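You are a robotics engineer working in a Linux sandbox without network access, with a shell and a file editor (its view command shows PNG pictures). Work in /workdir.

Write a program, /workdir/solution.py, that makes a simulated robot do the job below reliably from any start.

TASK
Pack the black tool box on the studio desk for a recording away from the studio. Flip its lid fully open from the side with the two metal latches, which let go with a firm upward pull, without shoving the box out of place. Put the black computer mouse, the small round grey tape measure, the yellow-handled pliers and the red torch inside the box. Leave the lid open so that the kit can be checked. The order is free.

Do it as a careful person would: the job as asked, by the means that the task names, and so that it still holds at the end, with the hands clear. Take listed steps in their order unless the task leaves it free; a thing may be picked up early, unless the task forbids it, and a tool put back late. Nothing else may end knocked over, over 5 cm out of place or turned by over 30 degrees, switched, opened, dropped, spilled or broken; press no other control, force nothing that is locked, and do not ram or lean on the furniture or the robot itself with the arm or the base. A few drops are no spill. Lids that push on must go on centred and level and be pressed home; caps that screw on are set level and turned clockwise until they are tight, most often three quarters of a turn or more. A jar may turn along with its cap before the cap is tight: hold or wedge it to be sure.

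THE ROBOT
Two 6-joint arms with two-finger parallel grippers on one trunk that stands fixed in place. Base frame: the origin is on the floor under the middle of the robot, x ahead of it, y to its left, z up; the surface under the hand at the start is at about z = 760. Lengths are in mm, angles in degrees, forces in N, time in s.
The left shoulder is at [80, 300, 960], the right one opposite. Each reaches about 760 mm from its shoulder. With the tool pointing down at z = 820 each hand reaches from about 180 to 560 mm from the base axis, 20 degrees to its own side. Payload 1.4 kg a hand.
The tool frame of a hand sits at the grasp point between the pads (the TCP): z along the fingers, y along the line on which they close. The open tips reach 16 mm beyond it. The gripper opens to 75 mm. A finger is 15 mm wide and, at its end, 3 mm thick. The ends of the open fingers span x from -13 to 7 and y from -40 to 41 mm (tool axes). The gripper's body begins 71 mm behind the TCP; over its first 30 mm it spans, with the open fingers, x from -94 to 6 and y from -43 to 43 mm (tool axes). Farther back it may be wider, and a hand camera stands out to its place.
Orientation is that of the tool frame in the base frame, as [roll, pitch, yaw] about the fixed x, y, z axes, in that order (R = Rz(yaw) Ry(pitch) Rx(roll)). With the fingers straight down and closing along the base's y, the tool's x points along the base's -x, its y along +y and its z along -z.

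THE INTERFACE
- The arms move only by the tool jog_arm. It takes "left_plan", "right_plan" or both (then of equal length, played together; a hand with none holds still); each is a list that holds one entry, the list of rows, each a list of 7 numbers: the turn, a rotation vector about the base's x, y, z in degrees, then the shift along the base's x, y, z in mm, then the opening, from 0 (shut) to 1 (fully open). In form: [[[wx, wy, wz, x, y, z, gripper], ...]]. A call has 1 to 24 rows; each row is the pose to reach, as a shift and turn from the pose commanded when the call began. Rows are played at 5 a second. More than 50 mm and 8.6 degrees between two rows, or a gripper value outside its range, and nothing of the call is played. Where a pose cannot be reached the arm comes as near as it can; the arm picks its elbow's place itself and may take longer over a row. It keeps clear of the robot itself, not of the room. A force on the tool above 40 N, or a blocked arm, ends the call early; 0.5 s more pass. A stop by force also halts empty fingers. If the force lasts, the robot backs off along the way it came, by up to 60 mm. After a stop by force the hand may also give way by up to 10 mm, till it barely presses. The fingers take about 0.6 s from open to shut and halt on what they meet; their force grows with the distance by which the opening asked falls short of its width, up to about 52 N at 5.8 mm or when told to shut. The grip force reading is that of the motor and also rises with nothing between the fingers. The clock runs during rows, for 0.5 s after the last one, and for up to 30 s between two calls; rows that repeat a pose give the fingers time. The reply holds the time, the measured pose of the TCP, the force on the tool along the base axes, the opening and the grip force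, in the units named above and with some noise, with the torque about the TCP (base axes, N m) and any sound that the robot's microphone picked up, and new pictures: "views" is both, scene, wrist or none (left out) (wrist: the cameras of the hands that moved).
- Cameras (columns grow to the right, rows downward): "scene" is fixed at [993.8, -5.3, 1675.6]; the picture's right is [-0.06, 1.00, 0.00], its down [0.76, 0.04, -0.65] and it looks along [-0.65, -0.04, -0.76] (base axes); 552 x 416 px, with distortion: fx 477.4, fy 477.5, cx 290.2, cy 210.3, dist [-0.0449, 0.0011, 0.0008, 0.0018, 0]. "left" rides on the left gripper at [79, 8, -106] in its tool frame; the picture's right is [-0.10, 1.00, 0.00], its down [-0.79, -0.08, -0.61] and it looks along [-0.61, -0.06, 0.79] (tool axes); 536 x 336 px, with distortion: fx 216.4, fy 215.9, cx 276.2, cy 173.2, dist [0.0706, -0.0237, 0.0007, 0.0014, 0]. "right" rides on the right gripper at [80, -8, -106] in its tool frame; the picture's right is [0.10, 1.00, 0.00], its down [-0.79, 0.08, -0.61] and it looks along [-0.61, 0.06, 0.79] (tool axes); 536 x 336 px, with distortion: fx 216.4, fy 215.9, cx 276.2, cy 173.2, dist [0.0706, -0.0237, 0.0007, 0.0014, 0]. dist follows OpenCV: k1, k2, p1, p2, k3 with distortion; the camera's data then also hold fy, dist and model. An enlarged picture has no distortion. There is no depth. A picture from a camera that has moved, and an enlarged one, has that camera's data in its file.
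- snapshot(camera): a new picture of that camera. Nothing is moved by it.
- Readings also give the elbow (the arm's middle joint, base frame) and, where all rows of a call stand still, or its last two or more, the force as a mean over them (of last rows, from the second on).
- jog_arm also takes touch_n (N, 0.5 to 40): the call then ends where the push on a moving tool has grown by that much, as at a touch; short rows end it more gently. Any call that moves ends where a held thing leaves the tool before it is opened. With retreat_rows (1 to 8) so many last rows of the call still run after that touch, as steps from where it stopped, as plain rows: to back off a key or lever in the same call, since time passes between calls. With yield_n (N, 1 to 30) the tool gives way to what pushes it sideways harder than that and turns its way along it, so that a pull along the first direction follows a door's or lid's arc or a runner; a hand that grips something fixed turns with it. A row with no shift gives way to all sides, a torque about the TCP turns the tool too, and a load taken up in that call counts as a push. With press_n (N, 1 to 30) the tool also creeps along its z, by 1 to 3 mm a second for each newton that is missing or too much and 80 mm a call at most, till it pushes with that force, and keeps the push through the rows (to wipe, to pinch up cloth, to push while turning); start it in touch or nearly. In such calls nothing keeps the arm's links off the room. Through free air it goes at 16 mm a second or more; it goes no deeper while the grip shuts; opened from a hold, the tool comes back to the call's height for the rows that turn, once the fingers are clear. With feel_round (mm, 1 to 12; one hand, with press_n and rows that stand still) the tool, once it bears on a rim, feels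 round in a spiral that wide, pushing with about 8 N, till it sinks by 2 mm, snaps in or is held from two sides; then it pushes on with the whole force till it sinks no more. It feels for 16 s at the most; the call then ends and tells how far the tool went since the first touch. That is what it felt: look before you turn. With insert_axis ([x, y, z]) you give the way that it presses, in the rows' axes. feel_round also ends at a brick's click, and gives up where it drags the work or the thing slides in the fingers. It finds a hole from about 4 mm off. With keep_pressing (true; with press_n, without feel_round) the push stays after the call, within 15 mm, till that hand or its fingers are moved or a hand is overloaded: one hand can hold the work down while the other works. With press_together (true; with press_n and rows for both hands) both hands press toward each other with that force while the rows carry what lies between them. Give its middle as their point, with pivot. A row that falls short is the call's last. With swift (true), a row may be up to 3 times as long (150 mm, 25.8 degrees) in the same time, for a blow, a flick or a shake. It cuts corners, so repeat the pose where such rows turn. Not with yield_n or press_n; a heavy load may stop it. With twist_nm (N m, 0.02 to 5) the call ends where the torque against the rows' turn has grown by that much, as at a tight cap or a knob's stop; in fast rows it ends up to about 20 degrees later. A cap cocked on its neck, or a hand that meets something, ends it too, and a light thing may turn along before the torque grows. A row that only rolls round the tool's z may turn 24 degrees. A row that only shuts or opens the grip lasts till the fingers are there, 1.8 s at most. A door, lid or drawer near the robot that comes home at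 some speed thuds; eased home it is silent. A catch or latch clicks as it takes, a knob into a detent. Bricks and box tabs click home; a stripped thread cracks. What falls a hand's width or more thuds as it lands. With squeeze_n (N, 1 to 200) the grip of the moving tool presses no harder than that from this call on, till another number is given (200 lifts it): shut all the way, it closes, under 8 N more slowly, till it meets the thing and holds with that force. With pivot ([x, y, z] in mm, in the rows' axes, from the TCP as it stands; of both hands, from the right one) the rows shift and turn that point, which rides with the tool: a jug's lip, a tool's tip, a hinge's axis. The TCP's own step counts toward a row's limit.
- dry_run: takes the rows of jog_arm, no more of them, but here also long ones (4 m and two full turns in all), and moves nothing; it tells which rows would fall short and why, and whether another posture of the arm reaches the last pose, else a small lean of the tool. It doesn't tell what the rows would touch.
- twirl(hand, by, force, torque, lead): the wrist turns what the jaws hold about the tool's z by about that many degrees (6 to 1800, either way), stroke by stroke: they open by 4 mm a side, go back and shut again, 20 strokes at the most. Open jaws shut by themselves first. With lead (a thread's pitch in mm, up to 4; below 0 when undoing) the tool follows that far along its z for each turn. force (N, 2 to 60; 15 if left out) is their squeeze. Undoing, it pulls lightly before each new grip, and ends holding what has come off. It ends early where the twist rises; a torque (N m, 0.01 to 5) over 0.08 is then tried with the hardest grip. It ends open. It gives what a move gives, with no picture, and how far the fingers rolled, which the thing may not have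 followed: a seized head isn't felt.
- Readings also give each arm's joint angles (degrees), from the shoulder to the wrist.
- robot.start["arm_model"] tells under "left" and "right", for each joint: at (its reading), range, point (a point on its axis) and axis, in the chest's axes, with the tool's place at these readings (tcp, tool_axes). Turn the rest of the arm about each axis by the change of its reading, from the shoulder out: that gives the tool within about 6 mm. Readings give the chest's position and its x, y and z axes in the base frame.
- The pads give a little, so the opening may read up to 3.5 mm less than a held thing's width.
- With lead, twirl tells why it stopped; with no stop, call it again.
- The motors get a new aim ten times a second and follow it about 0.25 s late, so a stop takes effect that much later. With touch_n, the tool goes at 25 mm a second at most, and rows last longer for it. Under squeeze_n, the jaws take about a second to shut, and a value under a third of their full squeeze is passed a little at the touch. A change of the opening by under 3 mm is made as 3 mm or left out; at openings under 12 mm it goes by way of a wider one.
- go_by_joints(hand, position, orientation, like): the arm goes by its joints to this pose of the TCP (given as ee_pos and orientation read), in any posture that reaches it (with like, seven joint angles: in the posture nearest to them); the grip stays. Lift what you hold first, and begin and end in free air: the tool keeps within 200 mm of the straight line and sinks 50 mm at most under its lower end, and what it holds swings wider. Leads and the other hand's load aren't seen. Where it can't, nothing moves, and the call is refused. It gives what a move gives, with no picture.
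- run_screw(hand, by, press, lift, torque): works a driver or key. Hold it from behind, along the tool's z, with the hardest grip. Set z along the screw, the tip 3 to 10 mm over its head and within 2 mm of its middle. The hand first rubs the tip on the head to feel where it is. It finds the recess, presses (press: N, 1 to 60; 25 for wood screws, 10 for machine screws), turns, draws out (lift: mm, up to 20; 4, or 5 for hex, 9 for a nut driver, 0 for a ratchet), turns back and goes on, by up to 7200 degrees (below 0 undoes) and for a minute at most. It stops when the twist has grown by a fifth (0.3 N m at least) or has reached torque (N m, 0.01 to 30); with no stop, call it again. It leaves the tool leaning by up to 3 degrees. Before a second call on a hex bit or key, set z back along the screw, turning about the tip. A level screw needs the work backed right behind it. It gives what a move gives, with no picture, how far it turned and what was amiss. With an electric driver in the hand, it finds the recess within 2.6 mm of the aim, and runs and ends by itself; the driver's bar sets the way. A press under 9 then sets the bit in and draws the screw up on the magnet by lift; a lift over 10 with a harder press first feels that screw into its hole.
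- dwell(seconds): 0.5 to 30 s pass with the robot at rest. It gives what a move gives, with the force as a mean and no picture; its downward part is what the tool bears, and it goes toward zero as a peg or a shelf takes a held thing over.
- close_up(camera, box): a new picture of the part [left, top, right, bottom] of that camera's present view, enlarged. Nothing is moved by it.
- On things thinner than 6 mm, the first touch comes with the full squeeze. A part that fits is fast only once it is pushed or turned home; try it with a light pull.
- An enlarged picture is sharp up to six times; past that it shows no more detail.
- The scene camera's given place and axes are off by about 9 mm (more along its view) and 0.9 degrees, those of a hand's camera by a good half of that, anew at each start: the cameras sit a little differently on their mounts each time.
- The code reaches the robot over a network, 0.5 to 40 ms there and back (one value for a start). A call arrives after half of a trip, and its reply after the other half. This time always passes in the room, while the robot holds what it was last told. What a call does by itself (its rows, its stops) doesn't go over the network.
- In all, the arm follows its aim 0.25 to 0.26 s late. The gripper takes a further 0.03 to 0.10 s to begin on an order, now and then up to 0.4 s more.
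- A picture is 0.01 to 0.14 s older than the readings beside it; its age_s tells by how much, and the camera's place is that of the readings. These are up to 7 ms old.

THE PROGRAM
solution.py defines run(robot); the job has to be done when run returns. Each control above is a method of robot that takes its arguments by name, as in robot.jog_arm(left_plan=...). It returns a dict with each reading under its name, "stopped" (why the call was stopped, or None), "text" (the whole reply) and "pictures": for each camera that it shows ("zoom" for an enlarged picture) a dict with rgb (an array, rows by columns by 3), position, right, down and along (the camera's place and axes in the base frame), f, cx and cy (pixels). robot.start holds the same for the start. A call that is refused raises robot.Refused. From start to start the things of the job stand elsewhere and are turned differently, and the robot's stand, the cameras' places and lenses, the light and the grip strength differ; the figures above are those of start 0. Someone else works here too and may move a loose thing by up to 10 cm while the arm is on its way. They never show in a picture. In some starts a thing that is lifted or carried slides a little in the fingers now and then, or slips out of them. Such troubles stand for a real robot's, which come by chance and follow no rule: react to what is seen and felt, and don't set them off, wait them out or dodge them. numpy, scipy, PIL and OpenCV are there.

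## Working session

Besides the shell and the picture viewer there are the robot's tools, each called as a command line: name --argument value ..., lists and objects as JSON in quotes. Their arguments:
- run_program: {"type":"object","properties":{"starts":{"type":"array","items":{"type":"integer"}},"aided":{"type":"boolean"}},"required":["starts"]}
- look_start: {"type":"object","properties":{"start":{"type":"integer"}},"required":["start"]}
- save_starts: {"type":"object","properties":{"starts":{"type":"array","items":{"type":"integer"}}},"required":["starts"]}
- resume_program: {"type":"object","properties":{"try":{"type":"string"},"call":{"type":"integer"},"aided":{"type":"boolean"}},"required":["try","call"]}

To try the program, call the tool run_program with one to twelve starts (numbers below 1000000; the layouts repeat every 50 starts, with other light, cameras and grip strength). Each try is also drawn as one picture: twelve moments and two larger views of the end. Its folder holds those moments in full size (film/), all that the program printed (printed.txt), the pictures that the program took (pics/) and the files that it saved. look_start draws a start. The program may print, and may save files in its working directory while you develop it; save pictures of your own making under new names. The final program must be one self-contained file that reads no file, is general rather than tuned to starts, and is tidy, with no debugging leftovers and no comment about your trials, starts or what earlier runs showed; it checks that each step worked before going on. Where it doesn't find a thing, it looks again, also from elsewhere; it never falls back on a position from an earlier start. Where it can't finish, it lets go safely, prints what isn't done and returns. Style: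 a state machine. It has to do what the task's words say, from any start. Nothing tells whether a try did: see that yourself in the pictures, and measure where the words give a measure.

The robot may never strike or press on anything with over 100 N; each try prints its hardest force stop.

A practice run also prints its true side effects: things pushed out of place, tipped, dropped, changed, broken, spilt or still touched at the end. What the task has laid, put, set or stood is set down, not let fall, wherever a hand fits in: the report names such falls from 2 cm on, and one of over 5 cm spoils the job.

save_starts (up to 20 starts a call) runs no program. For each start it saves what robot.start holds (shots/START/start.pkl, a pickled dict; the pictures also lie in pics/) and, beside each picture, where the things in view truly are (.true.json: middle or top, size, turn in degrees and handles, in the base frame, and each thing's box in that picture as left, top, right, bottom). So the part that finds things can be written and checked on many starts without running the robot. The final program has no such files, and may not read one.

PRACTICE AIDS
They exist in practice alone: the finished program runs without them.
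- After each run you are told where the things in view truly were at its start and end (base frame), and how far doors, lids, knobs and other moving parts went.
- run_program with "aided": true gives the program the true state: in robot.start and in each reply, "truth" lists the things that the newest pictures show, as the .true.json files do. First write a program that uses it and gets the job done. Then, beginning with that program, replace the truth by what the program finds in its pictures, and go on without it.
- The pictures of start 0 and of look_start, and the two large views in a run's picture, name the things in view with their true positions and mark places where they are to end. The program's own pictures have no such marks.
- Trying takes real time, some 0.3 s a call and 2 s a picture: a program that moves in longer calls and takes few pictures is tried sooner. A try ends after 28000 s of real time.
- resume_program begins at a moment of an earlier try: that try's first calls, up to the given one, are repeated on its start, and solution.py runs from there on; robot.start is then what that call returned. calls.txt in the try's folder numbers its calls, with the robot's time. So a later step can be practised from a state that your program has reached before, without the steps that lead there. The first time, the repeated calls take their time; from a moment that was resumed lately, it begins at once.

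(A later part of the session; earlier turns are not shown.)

```bash
cd /workdir/dev; cat p3_arm.py; cat tail_log.py; cat t116.py
```

```text
# -------------------------------------------------------------------- arms

class Failed(Exception):
    """A step did not work; the state machine decides what follows."""


def jog(orders, **options):
    """Play equally long lists of poses on one or both arms; False after a stop or a row that fell short."""
    arms = list(orders)
    rows, last = [], [arm.aim for arm in arms]
    for poses in zip(*orders.values()):
        steps = [(new[0] - old[0], rotvec(new[1] @ old[1].T)) for new, old in zip(poses, last)]
        size = max(max(np.linalg.norm(shift) / 49, np.linalg.norm(swing) / 8.45) for shift, swing in steps)
        shares = [3 / max(size, 3)] if options.get("swift") else np.linspace(0, 1, int(size) + 2)[1:]
        rows += [[(old[0] + shift * t, rotmat(swing * t) @ old[1]) for old, (shift, swing) in zip(last, steps)] for t in shares]
        last = rows[-1]
    if len(arms) == 1 and arms[0].squeeze:
        options["squeeze_n"] = arms[0].squeeze
    for i in range(0, len(rows), 24):
        parts = dict(zip(arms, zip(*rows[i:i + 24])))
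        plans = {arm.side + "_plan": [np.round([[*rotvec(axes @ arm.aim[1].T), *(tcp - arm.aim[0]), arm.opening / OPEN]
                                                for tcp, axes in part], 4).tolist()] for arm, part in parts.items()}
        reply = arms[0].robot.jog_arm(**plans, **options)
        short = [int(row) for row in re.findall(r"out of reach.*?row (\d+)", reply["text"])]
        for arm in (arms[0], arms[0].other):
            arm.reply = reply
            if reply["stopped"]:
                arm.anchor()
                arm.adrift = True
            elif arm in parts:
                arm.aim, arm.goal = parts[arm][min(short, default=0) - 1], arm.q if short else arm.goal
        if reply["stopped"] or short:
            return False
    return True


class Arm:
    """One arm, moved in true joint angles: the readings plus the calibration."""

    FRICTION = np.array([0.17, 0.1, 0.3, 0.25, 0.32, 0.3])
    STIFFNESS = np.array([90.0, 90.0, 90.0, 12.0, 12.0, 12.0])
    WRIST_LEAD = 7.5

    def __init__(self, robot, side):
        self.robot, self.side, self.other = robot, side, None
        self.reply = robot.start
        self.calibration = Calibration()
        self.aim = reading_pose(self.reply, side)
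        self.goal = self.q
        self.heading, self.trim, self.adrift = np.zeros(6), np.zeros(6), False
        self.opening, self.squeeze = OPEN, None
        self.load, self.weight = np.zeros((0, 4)), 0.0

    @property
    def q(self):
        return inverse(self.side, *reading_pose(self.reply, self.side), nearest=True) + ZEROS[self.side]

    @property
    def pose(self):
        return forward(self.side, self.q)[:2]

    @property
    def miss(self):
        return self.pose[0] - forward(self.side, self.goal)[0]

    @property
    def width(self):
        return self.reply[self.side + "_gripper_width"]

    @property
    def balls(self):
        return np.vstack([hand_balls(max(self.opening, self.width)), self.load])

    def anchor(self):
        """Take the readings for the commanded pose."""
        self.aim, self.goal, self.trim = reading_pose(self.reply, self.side), self.q, np.zeros(6)

    def lag(self, q):
        """Degrees by which friction holds each joint back; the shoulder's grows with the arm's reach."""
        reach = np.linalg.norm((forward(self.side, q)[2][4] - arm_base(self.side))[:2])
        return (self.FRICTION + np.eye(6)[1] * reach / 900) * self.heading

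    def give(self, q, force, torque=(0, 0, 0)):
        """Degrees by which the order must lead each joint for the TCP to exert a force and a torque."""
        tcp, axes, _ = forward(self.side, q + np.vstack([np.zeros(6), np.degrees(0.001) * np.eye(6)]))
        effort = (tcp[1:] - tcp[0]) @ force + 1000 * np.radians(rotvec(axes[1:] @ axes[0].T)) @ torque
        lead = np.degrees(effort / self.STIFFNESS)
        return lead * self.WRIST_LEAD / max(*abs(lead[3:]), self.WRIST_LEAD)

    def order(self, q, *effort):
        """The pose to ask for to get to a posture, ahead of friction and load."""
        self.heading = np.clip(self.heading + (q - self.goal) / 0.15, -1, 1)
        self.goal = q
        lead = self.trim + self.lag(q) + self.give(q, *(effort or [self.weight * UP]))
        return forward(self.side, np.clip(q + lead - ZEROS[self.side], Q_LOW, Q_HIGH))[:2]

    def play(self, postures, **options):
        return jog({self: [self.order(q) for q in postures]}, **options)

    def follow(self, line, step, **options):
        """Move along a dense line of postures, by about `step` mm a row."""
        tcp = forward(self.side, line)[0]
        length = np.maximum(np.linalg.norm(np.diff(tcp, axis=0), axis=1), 5.2 * np.linalg.norm(np.diff(line, axis=0), axis=1))
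        run = np.r_[0, np.cumsum(length / np.broadcast_to(step, len(line))[1:] + 1e-9)]
        stops = np.linspace(0, run[-1], int(run[-1]) + 2)[1:]
        return self.play(np.stack([np.interp(stops, run, column) for column in line.T], 1), **options)

    def straight(self, tcp, axes=None, step=10.0, **options):
        start, start_axes, _ = forward(self.side, self.goal)
        t = np.linspace(0, 1, 25)[:, None]
        swing = np.zeros(3) if axes is None else rotvec(axes @ start_axes.T)
        line = inverse(self.side, start + (tcp - start) * t, rotmat(swing * t) @ start_axes, nearest=True)
        return self.follow(np.clip(line, Q_LOW + ZEROS[self.side] - 1, Q_HIGH + ZEROS[self.side] + 1), step, **options)

    def settle(self, tolerance=1.5):
        """In free air, work off what sag and friction leave between the goal and the readings."""
        for _ in range(4):
            if np.linalg.norm(self.miss) < tolerance:
                break
            error = self.goal - self.q
            heading = np.where(abs(error) > 0.12, np.sign(error), self.heading)
            self.trim = np.clip(self.trim + np.where(heading * self.heading > 0, 0.8, 0.4) * error, -5, 5)
            self.heading = heading
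            self.play([self.goal])

    def grip(self, opening, squeeze=None):
        self.opening, self.squeeze = float(np.clip(opening, 0, OPEN)), squeeze or self.squeeze
        jog({self: [self.aim] * 3})

    def look(self):
        view = View(self.side, {**self.reply, "pictures": self.robot.snapshot(camera=self.side)["pictures"]})
        view.position, view.axes = self.calibration.camera(view, self.calibration.values)
        return view

    def solids(self, q=None, margin=0.0):
        """The arm as an obstacle to the other one."""
        hand = np.vstack([[(-5, 0, -5, 34), (-25, 0, -40, 52), (-44, 0, -95, 62), (65, 0, -113, 42)], self.load])
        centres, radii = arm_balls(self.side, self.q if q is None else q, hand)
        return [Balls(centres, radii + margin)]

    def route(self, goal, solids, margin=35.0):
        """A line of postures round the solids, closer to them only near a tight start or goal."""
        start, balls = self.goal, self.balls
        ends = np.array([start, goal])
        tight, least = clearance(self.side, ends, balls, solids) - 2, min(0, joint_room(self.side, ends).min() - 1)

        def is_free(q):
            away = np.linalg.norm((q[:, None] - ends) * Q_WEIGHT, axis=-1)
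            needed = np.minimum(wanted, (tight + 0.03 * wanted * np.maximum(away - 2, 0)).min(1))
            return (clearance(self.side, q, balls, solids) > needed) & (joint_room(self.side, q) > least)

        for wanted in (margin, margin / 2, margin / 5):
            path = find_path(start, goal, is_free)
            if path:
                return np.vstack([joint_line(a, b, 0.5) for a, b in zip(path, path[1:])])
        raise Failed("no free path for the %s arm" % self.side)

    def travel(self, goal, solids, margin=35.0):
        """Go round the solids to a posture. After a stop the commanded pose is known only roughly, till the arm hangs free again."""
        tcp, axes = reading_pose(self.reply, self.side)
        if self.adrift and max(np.linalg.norm(tcp - self.aim[0]), 4 * np.linalg.norm(rotvec(axes @ self.aim[1].T))) > 15 + 8 * self.weight:
            note("  anchor", self.side, tcp - self.aim[0], rotvec(axes @ self.aim[1].T))  #D
            self.anchor()
        line = self.route(goal, solids, margin)
        self.trim = np.zeros(6)
        done = self.follow(line, np.clip(clearance(self.side, line, self.balls, solids) * 0.8, 8, 40))
        if done and self.adrift and not self.weight:
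            note("  adrift", self.side, self.miss)  #D
            self.aim, self.adrift = forward(self.side, self.q + self.lag(goal) - ZEROS[self.side])[:2], False
            return self.play([goal])
        return done


# ---- dev only
import pickle, time, traceback, io, base64, zlib
np.set_printoptions(precision=1, suppress=True, linewidth=220)
VERBOSE = globals().get('VERBOSE', 1); DEV_PATIENCE = globals().get("DEV_PATIENCE", 4)
class Logged:
    def __init__(s, r): s.r = r; s.start = r.start; s.Refused = r.Refused; s.log = []; s.T = {t['name']: t for t in r.start.get('truth', [])}; s.n = 0; s.watch = False; s.marks = []; s.ck = []; s.aided = 'truth' in r.start; s.T0 = dict(s.T)
    def __getattr__(s, name):
        def f(**kw):
            if s.watch and name == 'jog_arm': kw = dict(kw, views='scene')
            r = getattr(s.r, name)(**kw); s.n += 1
            s.log.append((name, kw, {k: ({c: p for c, p in v.items() if c != 'scene'} if k == 'pictures' else v) for k, v in dict(r).items()}))
            s.T.update({t['name']: t for t in r.get('truth', [])})
            if r.get('stopped'): print('  call', s.n, 'STOP', r['stopped'].split(' (the readings')[0].split('; the comm')[0][11:])
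            for l in r.get('text', '').split('\n'):
                if 'sound' in l or 'hear' in l or 'leant' in l: print('  call', s.n, l)
                if 'out of reach' in l: print('  call', s.n, l[:5], 'SHORT', l[l.index('(row'):][:90])
            return r
        return f
    def save(s): pickle.dump((dict(s.start), s.log), open('log.pkl', 'wb')); pickle.dump(s.ck, open('ckpt.pkl', 'wb'))
def note(*a, level=1):
    if level <= VERBOSE: print(*[round(float(x), 2) if isinstance(x, (float, np.floating)) or isinstance(x, np.ndarray) and x.ndim == 0 else x for x in a])
def watch(job, *a, level=1):
    R = job.robot
    if level > VERBOSE: return
    if not R.aided: return note(R.n, *a)
    R.snapshot(camera='scene'); L, T, T0 = R.T['tool box lid'], R.T['tool box'], R.T0['tool box']
    note(R.n, *a, '| lid', L['now'], 'z', int(L['pivot'][2]) - 884, int(L['handles'][0][2]) - 890, 'box', ((np.array(T['centre']) - T0['centre']) @ job.box.frame[1])[:2], T['yaw'] - T0['yaw'])
TRUE = {'mouse': ('computer mouse', 90), 'tape measure': ('tape measure', 0), 'torch': ('torch', 0), 'pliers': ('pliers', 0)}
def truth(job, thing, place=None):
    R = job.robot
    if not R.aided: return ''
    name, turn = TRUE[thing.kind.name]; R.T.pop(name, None)
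    for cam in ('scene', job.move.side if job.move else 'right'):
        if name not in R.T: R.snapshot(camera=cam)
    if name not in R.T: return 'unseen'
    T = R.T[name]; p = np.array([*T['centre'][:2], T['yaw'] + turn])
    return 'true z %s tilt %s %s' % (np.array(T['foot_top_z']) - 760, T['tilt'], '' if place is None else wrap(p - place))
def offset(job, thing):
    name, turn = TRUE[thing.kind.name]; T = job.robot.T.get(name)
    return wrap(np.array([*T['centre'][:2], T['yaw'] + turn]) - thing.place) if T else ''
def _named(name): return globals()[name]
class _P(pickle.Pickler):
    def persistent_id(s, o):
        if isinstance(o, Logged): return 'robot'
        if isinstance(o, Kind): return 'kind:' + o.name + '#%d' % [family(f).index(o) for f in FORMS if o in family(f)][0]
        if isinstance(o, View): return 'view'
        if o is DESK_TOP: return 'class:DESK_TOP'
        if isinstance(o, dict) and 'left_ee_pos' in o: return 'reply'
        if isinstance(o, type) and globals().get(o.__name__) is o and o.__module__ == Job.__module__: return 'class:' + o.__name__
def checkpoint(job, state):
    if job.robot.log and job.robot.log[-1][0] != 'jog_arm': job.robot.dwell(seconds=0.5)
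    f = io.BytesIO(); _P(f, 2).dump((job, state, job.robot.T0)); job.robot.ck.append((job.robot.n, state, f.getvalue(), (job.robot.log[-1][2] if job.robot.log else job.robot.start)['t'])); job.robot.save()
    if state == globals().get('END'): raise SystemExit
    note('==', job.robot.n, state, 't', round(job.arms['left'].reply.get('t', 0)), level=2 if state in ('choose', 'put', 'check', 'pick') else 1)
def resumed(job, state):
    R = job.robot
    if 'STATES' not in globals() or R.start['t'] == 0: return job, state
    _, STATE, CALL = min(STATES, key=lambda s: abs(np.array(s[0]) - [R.start['t'], *R.start['left_ee_pos'], *R.start['right_ee_pos']]).sum())
    R.base = CALL
    class U(pickle.Unpickler):
        def persistent_load(s, p): return R if p == 'robot' else R.start if p == 'reply' else None if p == 'view' else globals()[p[6:]] if p.startswith('class:') else kind_of(p)
    old, state, R.T0 = U(io.BytesIO(zlib.decompress(base64.b85decode(STATE)))).load(); R.n = CALL; R.T = {**R.T0, **R.T}
    for side, arm in old.arms.items(): arm.__dict__ = {**job.arms[side].__dict__, **arm.__dict__}; ZEROS[side] = arm.calibration.values[:6]
    for a in old.things: a.__dict__ = {**job.things[0].__dict__, 'seen': True, **a.__dict__, 'forms': [t for t in job.things if t.kind.name == a.kind.name][0].forms}
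    old.things.sort(key=lambda t: [k.name for k in KINDS].index(t.kind.name))
    for k, v in globals().get('FIX', {}).get(CALL, {}).items(): [t for t in old.things if t.kind.name == k][0].place = np.array(v, float)
    old.__dict__ = {**job.__dict__, **old.__dict__}; old.views = []
    old.__dict__.update(globals().get('SET', {}))
    if old.brink is None: old.brink = Solid((globals().get('BRINK', 225) - 500, 0, DESK), (500, 2000, 500))
    if old.home is None: old.home = old.box.place.copy()
    return old, globals().get('BEGIN', 'choose' if state == 'done' else state)
def family(f):
    f = list(f)
    for k in f: f += [k.spare[0]] if k.spare else []
    return f
def kind_of(p): return [family(f) for f in FORMS if f[0].name == p[5:].split('#')[0]][0][int((p + '#0').split('#')[1])]
_run = run
def run(robot):
    robot = Logged(robot)
    try: _run(robot)
    except SystemExit: pass
    except Exception: traceback.print_exc()
    finally: robot.save()
# replay a run's survey pictures through the real Job.survey, then spot/find/hover code paths
from off import *
run=sys.argv[1]
st,log=pickle.load(open('../runs/%s/log.pkl'%run,'rb'))
snaps=[]; reply=st
for n,kw,r in log[:48]:
    if n in('jog_arm','dwell'): reply=r
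    if n=='snapshot' and kw['camera']!='scene': snaps.append(View(kw['camera'],{**reply,'pictures':r['pictures']}))
n=int(run.split('start')[1]); R=Logged(Fake(n%50)); R.aided=False; R.start=st; job=Job(R)
real=Arm.look; it=iter(snaps); Arm.look=lambda s: next(it)
print(job.survey(),ZEROS); Arm.look=real
print(job.choose()); l,b=job.plan_unlatch(); print(l.side,l.choice,l.value,b.value)
job.box.angle=105; job.thing=job.things[3]
m,v,loss=job.plan_move(job.thing); print(type(m).__name__,m.side,m.choice,v,loss)
print(job.lies_there(job.arms['left'],job.thing,1)); print(job.spot(job.thing,job.thing.place[:2],70,False))
```

```bash
cd /workdir/dev; sed -n 262,296p p6_job.py; cat p5_things.py
```

```text
        arm.weight, arm.trim, arm.squeeze = LID_WEIGHT, np.zeros(6), 14
        arm.play([arm.q] * 2)
        back = self.box.frame[1][:, 1]
        self.box.place[:2] += max((arm.pose[0] - lift.holding(lift.angle_at(arm.pose[0]))[0]) @ back, 0) * back[:2]
        arm.weight = LID_WEIGHT / 2
        arm.follow(joint_line(arm.q, inverse(arm.side, *lift.holding(1.5), nearest=True)), 8)
        arm.play([arm.goal] * 3)
        self.check_bar(arm)
        self.box.place[:2] += arm.miss[:2]

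    def set_back(self, arm, lift):
        """Where the box has shifted, draw it back to its own place by the bar; by a free lid only from far off."""
        if np.linalg.norm((self.box.place - self.home) * (1, 1, 2)) > (12 if self.latched else 28):
            arm.squeeze = 200 if self.latched else 18
            arm.play([arm.q] * 2)
            self.move_bar(arm, lift, 0)
            arm.trim = np.zeros(6)
            arm.play([arm.q] * 2)

    def lid_comes(self, arm, lift):
        """In a light grip, lead the lid along its arc with a pull too weak for the whole box; True if it follows."""
        arm.squeeze, arm.trim, angles = 18, np.zeros(6), [0.0]
        for arm.weight in (7, 8.5) + (9.5,) * 6:
            lead = angles[-1] + 4.5
            arm.play([lift.rolled(*lift.holding(lead), 0, -1.5 * lead)] * 5)
            self.check_bar(arm)
            angles.append(lift.angle_at(arm.pose[0]))
            note("  pull", arm.weight, "angle", round(angles[-1], 1), arm.width, level=2)  #D
            if angles[-1] > min(angles[1] + 5.5, 14):
                return True
            if len(angles) > 4 and angles[-1] < angles[-3] + 1:
                break
        return False

    def plan_unlatch(self):


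# -------------------------------------------------------------- the things

class Kind:
    """A kind of thing: its look, the score that shows it is there, its bulk and how it is gripped.

    The grip is `width` wide, at `height`, within `along` of the middle; it may lean sideways by `lean` and be askew by `skew`.
    The fingers shut with `squeeze` newtons while their tips bear on the desk with `press`.
    Where that grip has no room, `spare` may give the same thing with another grip, and that one's frame.
    """

    def __init__(self, name, look, sure, balls, width, height, along, lean, skew, weight, squeeze, press):
        self.name, self.look, self.sure, self.balls = name, look, sure, np.array(balls, float)
        self.width, self.height, self.along, self.lean, self.skew = width, height, along, lean, skew
        self.weight, self.squeeze, self.press, self.opening = weight, squeeze, press, min(width + 20 + 0.5 * skew, OPEN)
        self.spare = None

    def fits(self, width):
        return abs(width - self.width) < min(12, self.width / 2)


def pliers(spread):
    """Pliers with the handles `spread` degrees apart: nearly shut they are taken by both handles, else by either one."""
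    joint, turned, spare = np.array([44.0, 0, 0]), about(2, spread), None
    halves = {1: (np.zeros(3), np.eye(3)), -1: (joint - turned @ joint, turned)}
    grips = [(pose_of(halves[side], (-10, 17.9 * side, 0), about(2, -6.4 * side)), 14, 6 + spread / 2) for side in (-1, 1)]
    for frame, width, skew in grips + [((np.zeros(3), about(2, spread / 2)), 50, 22)] * int(spread < 6):
        shape, balls = [], []
        for side, half in halves.items():
            half = pose_of(relative(frame), *half)
            shape.append(placed(handle_shape(side), *half))
            balls.append(pose_of(half, [(x, 20 * side, 8) for x in (-78, -50, -22, 6)] + [(46 + 11 * side, 0, 8), (80, 0, 8)])[0])
        kind = Kind("pliers", Look(np.vstack(shape), "yellow", period=360), 0.5, np.c_[np.vstack(balls), np.full(12, 8)],
                    width, 8, (-62, 8), 10, skew, 2.0, 45, 3.0)
        kind.spare, spare = spare and (spare[0], pose_of(relative(frame), *spare[1])), (kind, frame)
    return kind


TORCH = Kind("torch", Look(torch_shape(), "red"), 0.42,
             [(x, 0, 15 + (x + 70) / 30, 15) for x in (-68, -45, -22, 0, 22)] + [(45, 0, 22, 22), (64, 0, 22, 22)],
             31, 17, (-52, 14), 30, 18, 1.7, 45, 1.0)
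MOUSE = Kind("mouse", Look(mouse_shape(), clear=(78, 54)), 0.38,
             [(x, y, 19, 19) for x in (-37, -12, 12, 37) for y in (-12, 12)], 63, 17, (-20, 16), 14, 8, 1.0, 28, 1.5)
TAPE = Kind("tape measure", Look(tape_shape(), clear=(58, 40)), 0.34,
            [(x, y, z, 6) for x in (-29, 29) for y in (-10, 10) for z in (6, 61)] + [(x, 0, z, 16) for x in (-17, 17) for z in (17, 50)],
            32, 46, (-4, 4), 12, 35, 1.5, 40, 0.0)
FLAT_TAPE = Kind("tape measure", Look(round_shape([(29, 33.5), (33, 28)], [(3, 29, 33.5)]), clear=(56, 56), step=(7, 7, 180)), 0.44,
                 [(x, y, 17, 17) for x in (-12, 12) for y in (-12, 12)], 66, 16, (-1, 1), 5, 90, 1.5, 40, 1.5)
FORMS = [[pliers(spread) for spread in np.linspace(0, 26, 7)], [TORCH], [MOUSE], [TAPE, FLAT_TAPE]]
KINDS = [forms[0] for forms in FORMS]; PLIERS = KINDS[0]  #D
REGION = (170, -560), (720, 440)


class Thing:
    """A thing of the kit, in which of its forms it lies, and where it is thought to be."""

    def __init__(self, forms):
        self.kind, self.forms, self.place, self.tries, self.missed = forms[0], forms, None, 0, []
        self.seen = self.waits = self.held = self.lifted = self.packed = False

    @property
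    def frame(self):
        return np.append(self.place[:2], DESK + self.packed * Box.FLOOR), about(2, self.place[2])

    def lay(self, origin, axes):
        self.place = np.append(origin[:2], np.degrees(np.arctan2(axes[1, 0], axes[0, 0])))

    def doubt(self, place):
        """What a place loses in score for each time that the thing was sought there in vain."""
        return 0.05 * sum(np.linalg.norm(place[:2] - missed[:2]) < 15 for missed in self.missed)

    def solids(self):
        return [Balls(pose_of(self.frame, self.kind.balls[:, :3])[0], self.kind.balls[:, 3] + 1)]


def backed(tcp, axes, back, up=0.0):
    """A pose drawn back along the fingers and raised."""
    return tcp - axes[..., 2] * np.asarray(back)[..., None] + up * UP, axes


def comfort(count, checks):
    """A score for the least of several margins; a check is made only on rows that the earlier ones left some hope."""
    margin = np.full(count, 18.0)
    for check in checks:
        rows = np.flatnonzero(margin > -15)
        if len(rows):
            margin[rows] = np.minimum(margin[rows], check(rows))
        margin[margin <= -15] -= 5
    return np.interp(margin, (-400, -12, 0, 2, 5, 12, 18), (-500, -110, -45, -15, 3, 16, 20))


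def hand_margin(side, tcp, axes, opening, solids):
    """The arm's room in mm at poses; the fingertips may come closer to things than the rest, and touch the desk."""
    hand = hand_balls(opening)
    tips = tcp[:, None] + hand[:12, :3] @ np.swapaxes(axes, 1, 2)
    free = gap(tips, hand[:12, 3], [solid for solid in solids if solid is not DESK_TOP])
    return np.minimum(room_and_gap(side, inverse(side, tcp, axes), hand[12:], solids), np.minimum(free + 5, 3 * free))


class Reach:
    """Poses (x, y, z in the box; yaw, tilt, lean) in which a hand gets deep into the open box."""

    LOW, HIGH = (-170, -75, 0, -190, -45, -50), (170, 75, 125, 190, 72, 50)

    def __init__(self, box, side, solids):
        def score(x):
            tcp, axes = self.pose(box, x)
            margin = hand_margin(side, tcp, axes, 55, solids + box.solids())
            return 2 * np.minimum(margin, 12) - 0.6 * np.maximum(x[:, 2], 20) - 0.1 * abs(x[:, 5])

        points = RANDOM.uniform(self.LOW, self.HIGH, (120000, 6))
        points = points[joint_room(side, inverse(side, *self.pose(box, points))) > -1][:6000]
        points = np.vstack([points, self.LOW])
        points = points[peaks(points, score(points), 35, 120)]
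        points, values = polish(score, points, (20, 12, 14, 10, 9, 9), 8, 24, self.LOW, self.HIGH)
        self.points = points[values > values.max() - 22]

    @staticmethod
    def pose(box, x):
        return pose_of(box.frame, x[..., :3])[0], tool_axes(*x[..., 3:].T)


class Move:
    """A way for one hand to take a thing and to set it down elsewhere.

    Its first choices are the grip: which way round and how far askew, tilt, lean, place along the thing, and the height to look from.
    """

    CLOSE, WAY_OUT = 30.0, ((0, 0), (22, 0), (22, 45))

    def __init__(self, thing, side, solids):
        self.thing, self.kind, self.side, self.solids = thing, thing.kind, side, solids
        self.low = (-1, -50, -self.kind.lean, self.kind.along[0], 35)
        self.high = (1, 62, self.kind.lean, self.kind.along[1], 90)
        self.choice, self.value, self.anywhere, self.early = None, -np.inf, False, False

    def grip(self, choices):
        """TCP and tool axes in the thing's frame."""
        flip, tilt, lean, along = choices.T[:4]
        axes = tool_axes(180 * (flip > 0), tilt, lean)
        point = np.multiply.outer(along, (1, 0, 0)) + self.kind.height * UP
        return backed(point, axes, straddle(point, axes, self.kind.width + 8, 1.5))

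    def grasp(self, frame, choices):
        """Where the fingers shut on the thing in a frame; if they are askew, that turns it into line."""
        (tcp, axes), point = self.grip(choices), np.multiply.outer(choices[..., 3], (1, 0, 0))
        askew = about(2, self.kind.skew * (2 * abs(choices[..., 0]) - 1))
        return pose_of(frame, point + apply(askew, tcp - point), askew @ axes)

    def hold(self):
        return self.grasp(self.thing.frame, self.choice)

    def load(self, choices):
        """Centres of the held thing's balls in the tool frame."""
        tcp, axes = self.grip(choices)
        return (self.kind.balls[:, :3] - tcp[..., None, :]) @ axes

    def strain(self, choices):
        flip, tilt, lean, along, hover = choices.T[:5]
        awkward = abs(2 * abs(flip) - 1) + (lean / self.kind.lean) ** 2 + (along / self.kind.along[0]) ** 2
        return 6 * awkward + ((tilt - 5) / 22) ** 2 + (90 - hover) / 20

    def pick_checks(self, frame, choices, solids):
        def check(rows, limit):
            back = np.minimum(choices[rows, 4], limit)
            return hand_margin(self.side, *backed(tcp[rows], axes[rows], back), OPEN if limit else self.kind.opening, solids)

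        def in_sight(rows):
            eye = pose_of(backed(tcp[rows], axes[rows], choices[rows, 4]), CAMERA)[0]
            return 18 - 9 * np.any([solid.hides(eye, tcp[rows]) for solid in solids if isinstance(solid, Solid)], 0)

        tcp, axes = self.grasp(frame, choices)
        return [functools.partial(check, limit=limit) for limit in (0, np.inf, self.CLOSE)] + [in_sight]

    def place_checks(self, tcp, axes, load):
        def check(rows, back, up):
            at, turned = backed(tcp[rows], axes[rows], back, up)
            centres = at[:, None] + load[rows] @ np.swapaxes(turned, 1, 2)
            return np.minimum(hand_margin(self.side, at, turned, self.kind.width + 12, self.solids),
                              gap(centres, self.kind.balls[:, 3], hard) + 3)

        hard = [solid for solid in self.solids if isinstance(solid, Solid) and solid is not DESK_TOP]
        return [functools.partial(check, back=back, up=up) for back, up in self.WAY_OUT]

    def picks(self, choices):
        return [] if self.anywhere else self.pick_checks(self.thing.frame, choices, self.solids)

    def seek(self, targets, low, high, spread):
        """Search all choices, starting from the given targets and from the grips that are within reach."""
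        low, high = np.array(self.low + low, float), np.array(self.high + high, float)
        grips = RANDOM.uniform(self.low, self.high, (1500, 5))
        values = comfort(len(grips), self.picks(grips)) - self.strain(grips) / 2
        if values.max() > -90:
            grips = grips[values > values.max() - 16 + min(values.max(), 0) / 2]
            points = np.clip(np.c_[grips[RANDOM.choice(len(grips), len(targets))], targets], low, high)
            spread = np.r_[0.2, 10, 0.3 * self.kind.lean, 6, 12, spread]
            points = points[peaks(points / spread, self.score(points), 3, 16)]
            points = polish(self.score, points, spread, 7, 36, low, high)[0]
            self.choice, self.value = climb(self.score, points, 0.5 * spread, 8, 4, 200, low, high)


class Packing(Move):
    """Into the open box; its further choices are the hand's pose there."""

    WAY_OUT = ((0, 0), (22, 0), (22, 50), (22, 110))

    def __init__(self, thing, side, solids, box, reach, packed, anywhere=False):
        super().__init__(thing, side, solids + box.solids())
        self.box, self.packed, self.anywhere = box, packed, anywhere
        spread = np.array([14, 10, 8, 7, 7, 6])
        targets = reach.points[RANDOM.choice(len(reach.points), 4000)]
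        targets = targets + RANDOM.normal(size=targets.shape) * spread * RANDOM.uniform(0, 1.5, (len(targets), 1))
        self.seek(targets, Reach.LOW, Reach.HIGH, spread)

    def target(self, choices):
        """The hand's pose, raised till the thing clears the box's floor and what lies there, and the thing's fall."""
        (tcp, axes), radii = Reach.pose(self.box, choices[..., 5:]), self.kind.balls[:, 3]
        centres = tcp[..., None, :] + self.load(choices) @ np.swapaxes(axes, -1, -2)
        floor = DESK + self.box.FLOOR
        rise = np.maximum((floor + radii - centres[..., 2]).max(-1), straddle(tcp, axes, self.kind.width + 8, floor) * -axes[..., 2, 2])
        for other in self.packed:
            offsets = other.centres - centres[..., None, :]
            overlap = (radii[:, None] + other.radii) ** 2 - (offsets[..., :2] ** 2).sum(-1)
            rise = np.maximum(rise, np.where(overlap > 0, offsets[..., 2] + np.sqrt(abs(overlap)), 0).max((-1, -2)))
        return tcp + rise[..., None] * UP, axes, centres[..., 2].mean(-1) + rise - floor - self.kind.balls[:, 2].mean()

    def score(self, choices):
        tcp, axes, fall = self.target(choices)
        load, (origin, turned) = self.load(choices), self.box.frame
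        inside = abs((tcp[:, None] + load @ np.swapaxes(axes, 1, 2) - origin) @ turned)[..., :2]
        checks = [lambda rows: (self.box.INSIDE - inside - self.kind.balls[:, 3:]).min((1, 2)) + 9]
        checks += self.place_checks(tcp, axes, load) + self.picks(choices)
        if self.kind is TAPE:
            fall = fall + np.interp(abs(choices[:, 10] - choices[:, 2]), (10, 25), (0, 17))
        cost = np.interp(fall, (0, 15, 34, 44, 200), (0, 6, 17, 32, 400))
        depth = 0.012 * abs(tcp[:, 1] - arm_base(self.side)[1])
        return comfort(len(choices), checks) - self.strain(choices) - cost + depth


class Staging(Move):
    """To a spot on the desk from which a packing move can take it; its further choices are that place."""

    def __init__(self, thing, side, solids, brink, packing, early=False):
        super().__init__(thing, side, solids)
        self.brink, self.packing, self.early = brink, packing, early
        low, high = (200, -420, -190), (600, 300, 190)
        self.seek(RANDOM.uniform(low, high, (9000, 3)), low, high, (20, 20, 12))

    def spot(self, choices):
        return np.concatenate([choices[..., 5:7], DESK + 0 * choices[..., 7:]], -1), about(2, choices[..., 7])

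    def target(self, choices):
        return (*pose_of(self.spot(choices), *self.grip(choices)), 0.0)

    def score(self, choices):
        (origin, turned), packing = self.spot(choices), self.packing
        centres = origin[:, None] + self.kind.balls[:, :3] @ np.swapaxes(turned, 1, 2)
        others = [solid for solid in packing.solids + self.solids if solid is not DESK_TOP]
        checks = [lambda rows: gap(centres, self.kind.balls[:, 3], others) - 8,
                  lambda rows: np.minimum(gap(centres[rows], -20, [self.brink]), self.brink.distance(origin[rows]) - 28)]
        checks += packing.pick_checks((origin, turned), np.tile(packing.choice, (len(choices), 1)), packing.solids)
        checks += self.place_checks(*self.target(choices)[:2], self.load(choices))
        checks += self.picks(choices)
        return comfort(len(choices), checks) - self.strain(choices) - 0.008 * np.linalg.norm(choices[:, 5:7] - self.thing.place[:2], axis=1)
```

```bash
cd /workdir/dev; cat p2c_find.py; cat off.py; cat dry.py; cat x_dry.py x_dry2.py
```

```text
# ------------------------------------------------------------------ shapes
# A thing's frame has its origin on the surface under it and x along its length.

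def arc(centre, radius, plane, start=0, end=360):
    angle = np.radians(np.linspace(start, end, 25))
    return np.array(centre) + radius * (np.outer(np.cos(angle), np.eye(3)[plane[0]]) + np.outer(np.sin(angle), np.eye(3)[plane[1]]))


def fourfold(*pieces):
    return mirrored(mirrored(np.vstack(pieces), 0), 1)


def placed(shape, origin, axes):
    """A shape in another frame."""
    return np.c_[shape[:, :3] @ axes.T + origin, shape[:, 3:6] @ axes.T, shape[:, 6:9] @ axes.T, shape[:, 9:]]


def mouse_shape():
    core = np.vstack([arc((29, 0, 10), 11, (0, 1), 0, 90), [(5, 10, 17)], arc((-24.3, 0, 16), 13.8, (0, 1), 90, 180)])
    outline = edge(core, lambda p: p * [1, 1, 0] - np.clip(p, [-24.3, 0, 0], [29, 0, 0]), 16, 0, step=8)
    wheel = edge([(17.5, 0, 32.5), (17.5, 3.7, 32.5), (36, 3.7, 29.5), (36, 0, 29.5)], UP, limit=0.3, step=5)
    return mirrored(np.vstack([outline, wheel]), 1)


def tape_shape():
    hub = np.array([0, 0, 33.5])
    rim = edge(arc(hub + [0, 16, 0], 25, (0, 2), -50, 230), lambda p: unit((p - hub) * [1, 0, 1]) + [0, 1, 0], 4.5, 0.5, step=14)
    face = edge(arc(hub + [0, 17.5, 0], 28, (0, 2)), (0, 1, 0), limit=0.25, step=14)
    ends = [edge([hub - [0, 12, 0], hub + [0, 12, 0]], (s, 0, 0), 34.3, 0.3, step=8) for s in (-1, 1)]
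    return np.vstack([mirrored(np.vstack([rim, face]), 1)] + ends)


def torch_shape():
    def end(hub, radius):
        return edge(arc(hub, radius, (2, 1), 0, 150), lambda p: unit(p - hub) + (np.sign(hub[0]), 0, 0), 2.2, 0.6, step=0.58 * radius)

    return mirrored(np.vstack([edge([(-78, 0, 17.4), (18, 0, 20)], (0, 1, 0), 16.1, 0, step=16), end((-79.3, 0, 17.3), 14),
                               edge([(45, 0, 20.8), (80, 0, 21.7)], (0, 1, 0), 22.5, 0, step=12), end((79.5, 0, 21.8), 20.4)]), 1)


def handle_shape(side):
    sides = [edge([(-80, 20.5 * side, 8), (-35, 20.7 * side, 8), (12, 15.4 * side, 8)], (0, s, 0), 7.9, 0, step=16) for s in (-1, 1)]
    ends = [edge([(x, y * side - 4, 8), (x, y * side + 4, 8)], (x, 0, 0), 2, 0, step=4) for x, y in ((-83.6, 20.5), (16.4, 14.9))]
    return np.vstack(sides + ends)


def round_shape(rings, walls):
    """An upright round thing from its rings (height, radius) and straight walls (from, to, radius)."""
    return np.vstack([edge(arc((0, 0, z), r, (0, 1)), UP, limit=-2, step=14) for z, r in rings]
                     + [edge([(0, 0, a), (0, 0, b)], (s, 0, 0), r, -1, step=14) for a, b, r in walls for s in (-1, 1)])


# The box's x runs along its hinge, its y from the latches to the hinge.
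BODY_EDGES = fourfold(edge([(0, 98.5, 0), (120, 98.5, 0)], (0, 1, 0), step=30),
                      edge([(193.5, 0, 0), (193.5, 80, 0)], (1, 0, 0), step=27),
                      edge([(178, 81.8, 15), (183.3, 87.1, 120)], (1, 1, 0), 16.7, 0.6, step=26),
                      edge([(0, 103.9, 123), (85, 103.9, 123)], (0, 1, 0), step=21),
                      edge([(150, 103.9, 123), (180, 103.9, 123)], (0, 1, 0), step=30),
                      edge([(198.6, 0, 123), (198.6, 85, 123)], (1, 0, 0), step=21))
LID_EDGES = fourfold(edge([(0, 92.3, 161.7), (175, 92.3, 161.7)], (0, 1, 1), 10.9, 0.6, step=25),
                     edge([(187.7, 0, 161.7), (187.7, 80, 161.7)], (1, 0, 1), 10.9, 0.6, step=20),
                     edge([(99.7, 0, 178.4), (99.7, 55, 178.4)], UP, step=27),
                     edge([(179.7, 0, 178.4), (179.7, 55, 178.4)], UP, step=27),
                     edge([(108, 63.7, 178.4), (170, 63.7, 178.4)], UP, step=21),
                     edge([(0, 5.5, 191.5), (60, 5.5, 191.5)], (0, 1, 0), 5.5, 0.4, step=12))
RIM_EDGES = fourfold(edge([(0, 102.5, 123.5), (180, 102.5, 123.5)], UP, limit=0.2, step=20),
                     edge([(197.5, 0, 123.5), (197.5, 85, 123.5)], UP, limit=0.2, step=14))
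LATCH = [(94, -105.5, 108), (94, -105.5, 143), (132, -105.5, 143), (132, -105.5, 108), (94, -105.5, 108)]
HINGE = [(110, 107, 121), (110, 107, 128), (148, 107, 128), (148, 107, 121), (110, 107, 121)]
FITTING_EDGES = mirrored(np.vstack([edge(LATCH[:4], (0, -1, 0), step=6), edge(HINGE, (0, 1, 0), step=6)]), 0)
OPEN_LID_EDGES = np.vstack([LID_EDGES, RIM_EDGES * np.where(np.arange(11) == 8, -1, 1),
                            mirrored(edge(LATCH, (0, -1, 0), step=12), 0),
                            mirrored(edge(np.minimum(LATCH[2:] + LATCH[1:2], (999, 0, 122)), (0, 1, 0), step=12), 0)])


# ----------------------------------------------------------------- finding

def frames(places, level=DESK):
    """Origins and axes of places given as (x, y, yaw)."""
    return np.c_[places[:, :2], np.full(len(places), level)], about(2, places[:, 2])


def agreement(shape, channel, sigma, views, origins, axes, screens=(), margin=15):
    """For each pose, how well the views bear the shape out; a few strong edges count less than a whole outline."""
    found, shown = total = np.zeros((2, len(origins), len(shape)), np.float32)
    middles = origins + apply(axes, shape[:, :3].mean(0))
    for view in views:
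        seen = np.flatnonzero(view.shows(middles, screens, margin))
        for part in np.split(seen, np.arange(1500, len(seen), 1500)) if len(seen) else ():
            total[:, part] += edge_support(shape, origins[part], axes[part], view, view.field(channel, sigma))
    support = 1 - np.exp(-4 * np.maximum(found / (shown + 0.05), -0.2))
    return (support * np.sqrt(shown)).sum(1) / (np.sqrt(shown).sum(1) + 0.35 * len(shape))


class Look:
    """How a kind of thing shows in pictures; `clear` are the half sizes of an oval of plain desk round it.

    It is sought in steps of (x, y, yaw), and looks much the same again after a turn by `period`.
    """

    def __init__(self, shape, channel="grey", clear=None, step=(9, 9, 15), period=180):
        self.shape, self.channel, self.step, self.period = shape, channel, np.array(step, float), period
        self.ring = None if clear is None else arc((0, 0, 0), 1, (0, 1))[1::2] * (*clear, 0)

    def clutter(self, views, origins, axes, screens):
        total = np.tile([0.3, 1.0], (len(origins), 1))
        for view in views if self.ring is not None else ():
            seen = np.flatnonzero(view.shows(origins + 20 * UP, screens))
            for part in np.split(seen, np.arange(9000, len(seen), 9000)) if len(seen) else ():
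                pixels = view.pixels(origins[part, None] + self.ring @ np.swapaxes(axes[part], 1, 2))
                total[part] += cv2.remap(view.busy, pixels, None, cv2.INTER_LINEAR).sum(1)
        return np.maximum(total[:, 0] / total[:, 1] - 0.3, 0)

    def score(self, views, places, sigma, screens=(), level=DESK, tidy=0.6):
        poses = frames(places, level)
        value = agreement(self.shape[::1 + (sigma > 2)], self.channel, sigma, views, *poses, screens)
        return value - tidy * self.clutter(views, *poses, screens) if tidy else value

    def refine(self, views, places, screens=(), level=DESK, keep=8):
        """The best distinct places (x, y, yaw) near the given ones, with their scores, best first."""
        for sigma, spread, count in ((1.2, 0.6 * self.step, 3 * keep), (0.6, 2.0, keep)):
            places = polish(lambda x: self.score(views, x, sigma, screens, level, 0), places, spread, 5, 40)[0]
            values = self.score(views, places, sigma, screens, level)
            best = np.argsort(-values)[:count] if sigma > 1 else peaks(places[:, :2], values, 40, count)
            places, values = places[best], values[best]
        return list(zip(places, values))

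    def adjust(self, views, place):
        """The best place very near a known one, and its score."""
        bounds = place - (14, 14, 4), place + (14, 14, 4)
        for sigma, spread in ((1.2, (7, 7, 2)), (0.6, (2, 2, 1))):
            place = climb(lambda x: self.score(views, x, sigma, tidy=0), place[None], spread, 5, 6, 100, *bounds)[0]
        return place, self.score(views, place[None], 0.6)[0]

    def locate(self, views, low, high, screens=(), level=DESK, tries=60, allowed=None):
        """The best places between two corners that lie outside the screens."""
        places = grid(*map(np.arange, (*low, 0), (*np.add(high, 1), self.period), self.step))
        places = places[allowed(places)] if allowed else places
        for screen in screens:
            places = places[screen.distance(frames(places, level + 10)[0]) > 10]
        if not len(places):
            return [(np.zeros(3), -1.0)]
        values = self.score(views, places, 2.5, screens, level, 0.4)
        places = places[peaks(places[:, :2], values, 3 * self.step[0], tries)]
        reverse = 2 * apply(about(2, places[:, 2]), self.shape[:, :3].mean(0) * (1, 1, 0)) + (0, 0, 180)
        return self.refine(views, np.vstack([places, places + reverse]), screens, level)


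def front_edge(views, heights, near, far, skew):
    """The frame of straight edges that run across in front of the robot, at some heights over the desk."""
    lines = np.vstack([edge([(0, -420, z), (0, 340, z)], UP, limit=-2, step=25) for z in heights])
    places = grid(np.arange(near, far, 2), [0], np.arange(-skew, skew, 0.4))
    x, _, yaw = places[np.argmax(agreement(lines, "grey", 1.2, views, *frames(places), margin=900) + places[:, 0] / 1000)]
    return np.array([x, 0, DESK]), about(2, yaw)


def desk_brink(views):
    """The space off the desk's near edge."""
    centre, axes = pose_of(front_edge(views, [0], 150, 380, 8), (-500, 0, 0))
    return Solid(centre, (500, 2000, 500), axes)


def seen_chest(views):
    """The robot's own chest plate, where the calibrated cameras see it."""
    centre, axes = pose_of(front_edge(views, [35, 115], 135, 200, 2.8), (-122, 0, 75))
    return Solid(centre, CHEST.half, axes)


BOX_LOOK = Look(np.vstack([BODY_EDGES, LID_EDGES]), step=(14, 14, 5))
CUP_LOOK = Look(round_shape([(92, 38)], [(8, 88, 38)]), step=(7, 7, 180))
BOTTLE_LOOK = Look(round_shape([(212, 15)], [(10, 150, 32), (195, 212, 15)]), step=(7, 7, 180))
# offline planning with the truth:  from off import *;  job=mkjob(layout)
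import sys,os,json,pickle,time
for f in ('p1_kin.py','p2_eye.py','p2b_cal.py','p2c_find.py','p3_arm.py','p4_box.py','p5_things.py','p6_job.py','tail_log.py'): exec(open('/workdir/dev/'+f).read())
sys.path.insert(0,'/workdir/dev')
from fake import Fake
def allT(s):
    A={}
    for c in ['left','right','scene']:
        for t in json.load(open(f'/workdir/shots/{s%50}/pics/000_{c}.true.json'))['things']: A[t['name']]=t
    return A
TN={'mouse':('computer mouse',90),'tape measure':('tape measure',0),'torch':('torch',0),'pliers':('pliers',0)}
def mkjob(n):
    T=allT(n); R=Logged(Fake(n)); R.aided=False; job=Job(R); job.box=Box([*T['tool box']['centre'][:2],T['tool box']['yaw']])
    job.home=job.box.place.copy()
    for t in job.things: a,b=TN[t.kind.name]; t.place=np.array([*T[a]['centre'][:2],T[a]['yaw']+b],float)
    c=np.array([*T['tumbler']['centre'][:2],DESK])
    job.bystanders=[Solid(c,(0,0,68),radius=45),Solid(c+[30,-120,0],(0,0,68),radius=45),Solid(c+[100,900,0],(0,0,193),radius=36)]
    job.brink=Solid(apply(about(2,-3),(-500,0,0))+(c[0]-316,0,DESK),(500,2000,500),about(2,-3))
    for s,a in job.arms.items(): a.play([own(s,PARK)])
    return job
def typ(job):
    y=wrap(job.box.place[2]); return 'A' if -135<y<-45 else 'B' if 45<y<135 else 'C'
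# usage: dry.py RUN CALL : play solution.py against a kinematic stand-in from that moment
import sys,runpy,pickle,os
sys.path.insert(0,'/workdir/dev')
from fake import Fake
run,call=sys.argv[1],int(sys.argv[2])
st,log=pickle.load(open('/workdir/runs/'+run+'/log.pkl','rb'))
f=Fake(int(run.split('start')[1])%50); T=f.start['truth']
f.start=dict([r for n,k,r in log[:call] if 'left_ee_pos' in r][-1],truth=T,stopped=None); f.s=dict(f.start)
g=runpy.run_path('/workdir/solution.py'); os.chdir('/tmp'); g['run'](f)

_lc=Job.lid_comes; _n=[0]
def _l(s,a,l):
    _lc(s,a,l); _n[0]+=1; return _n[0]>4
Job.lid_comes=_l
Job.find_box=lambda s: (_ for _ in ()).throw(SystemExit)
Job.check_bar=lambda s,a: None

Job.lid_comes=lambda s,a,l: True
Job.find_box=lambda s: (_ for _ in ()).throw(SystemExit)
Job.check_bar=lambda s,a: None
```

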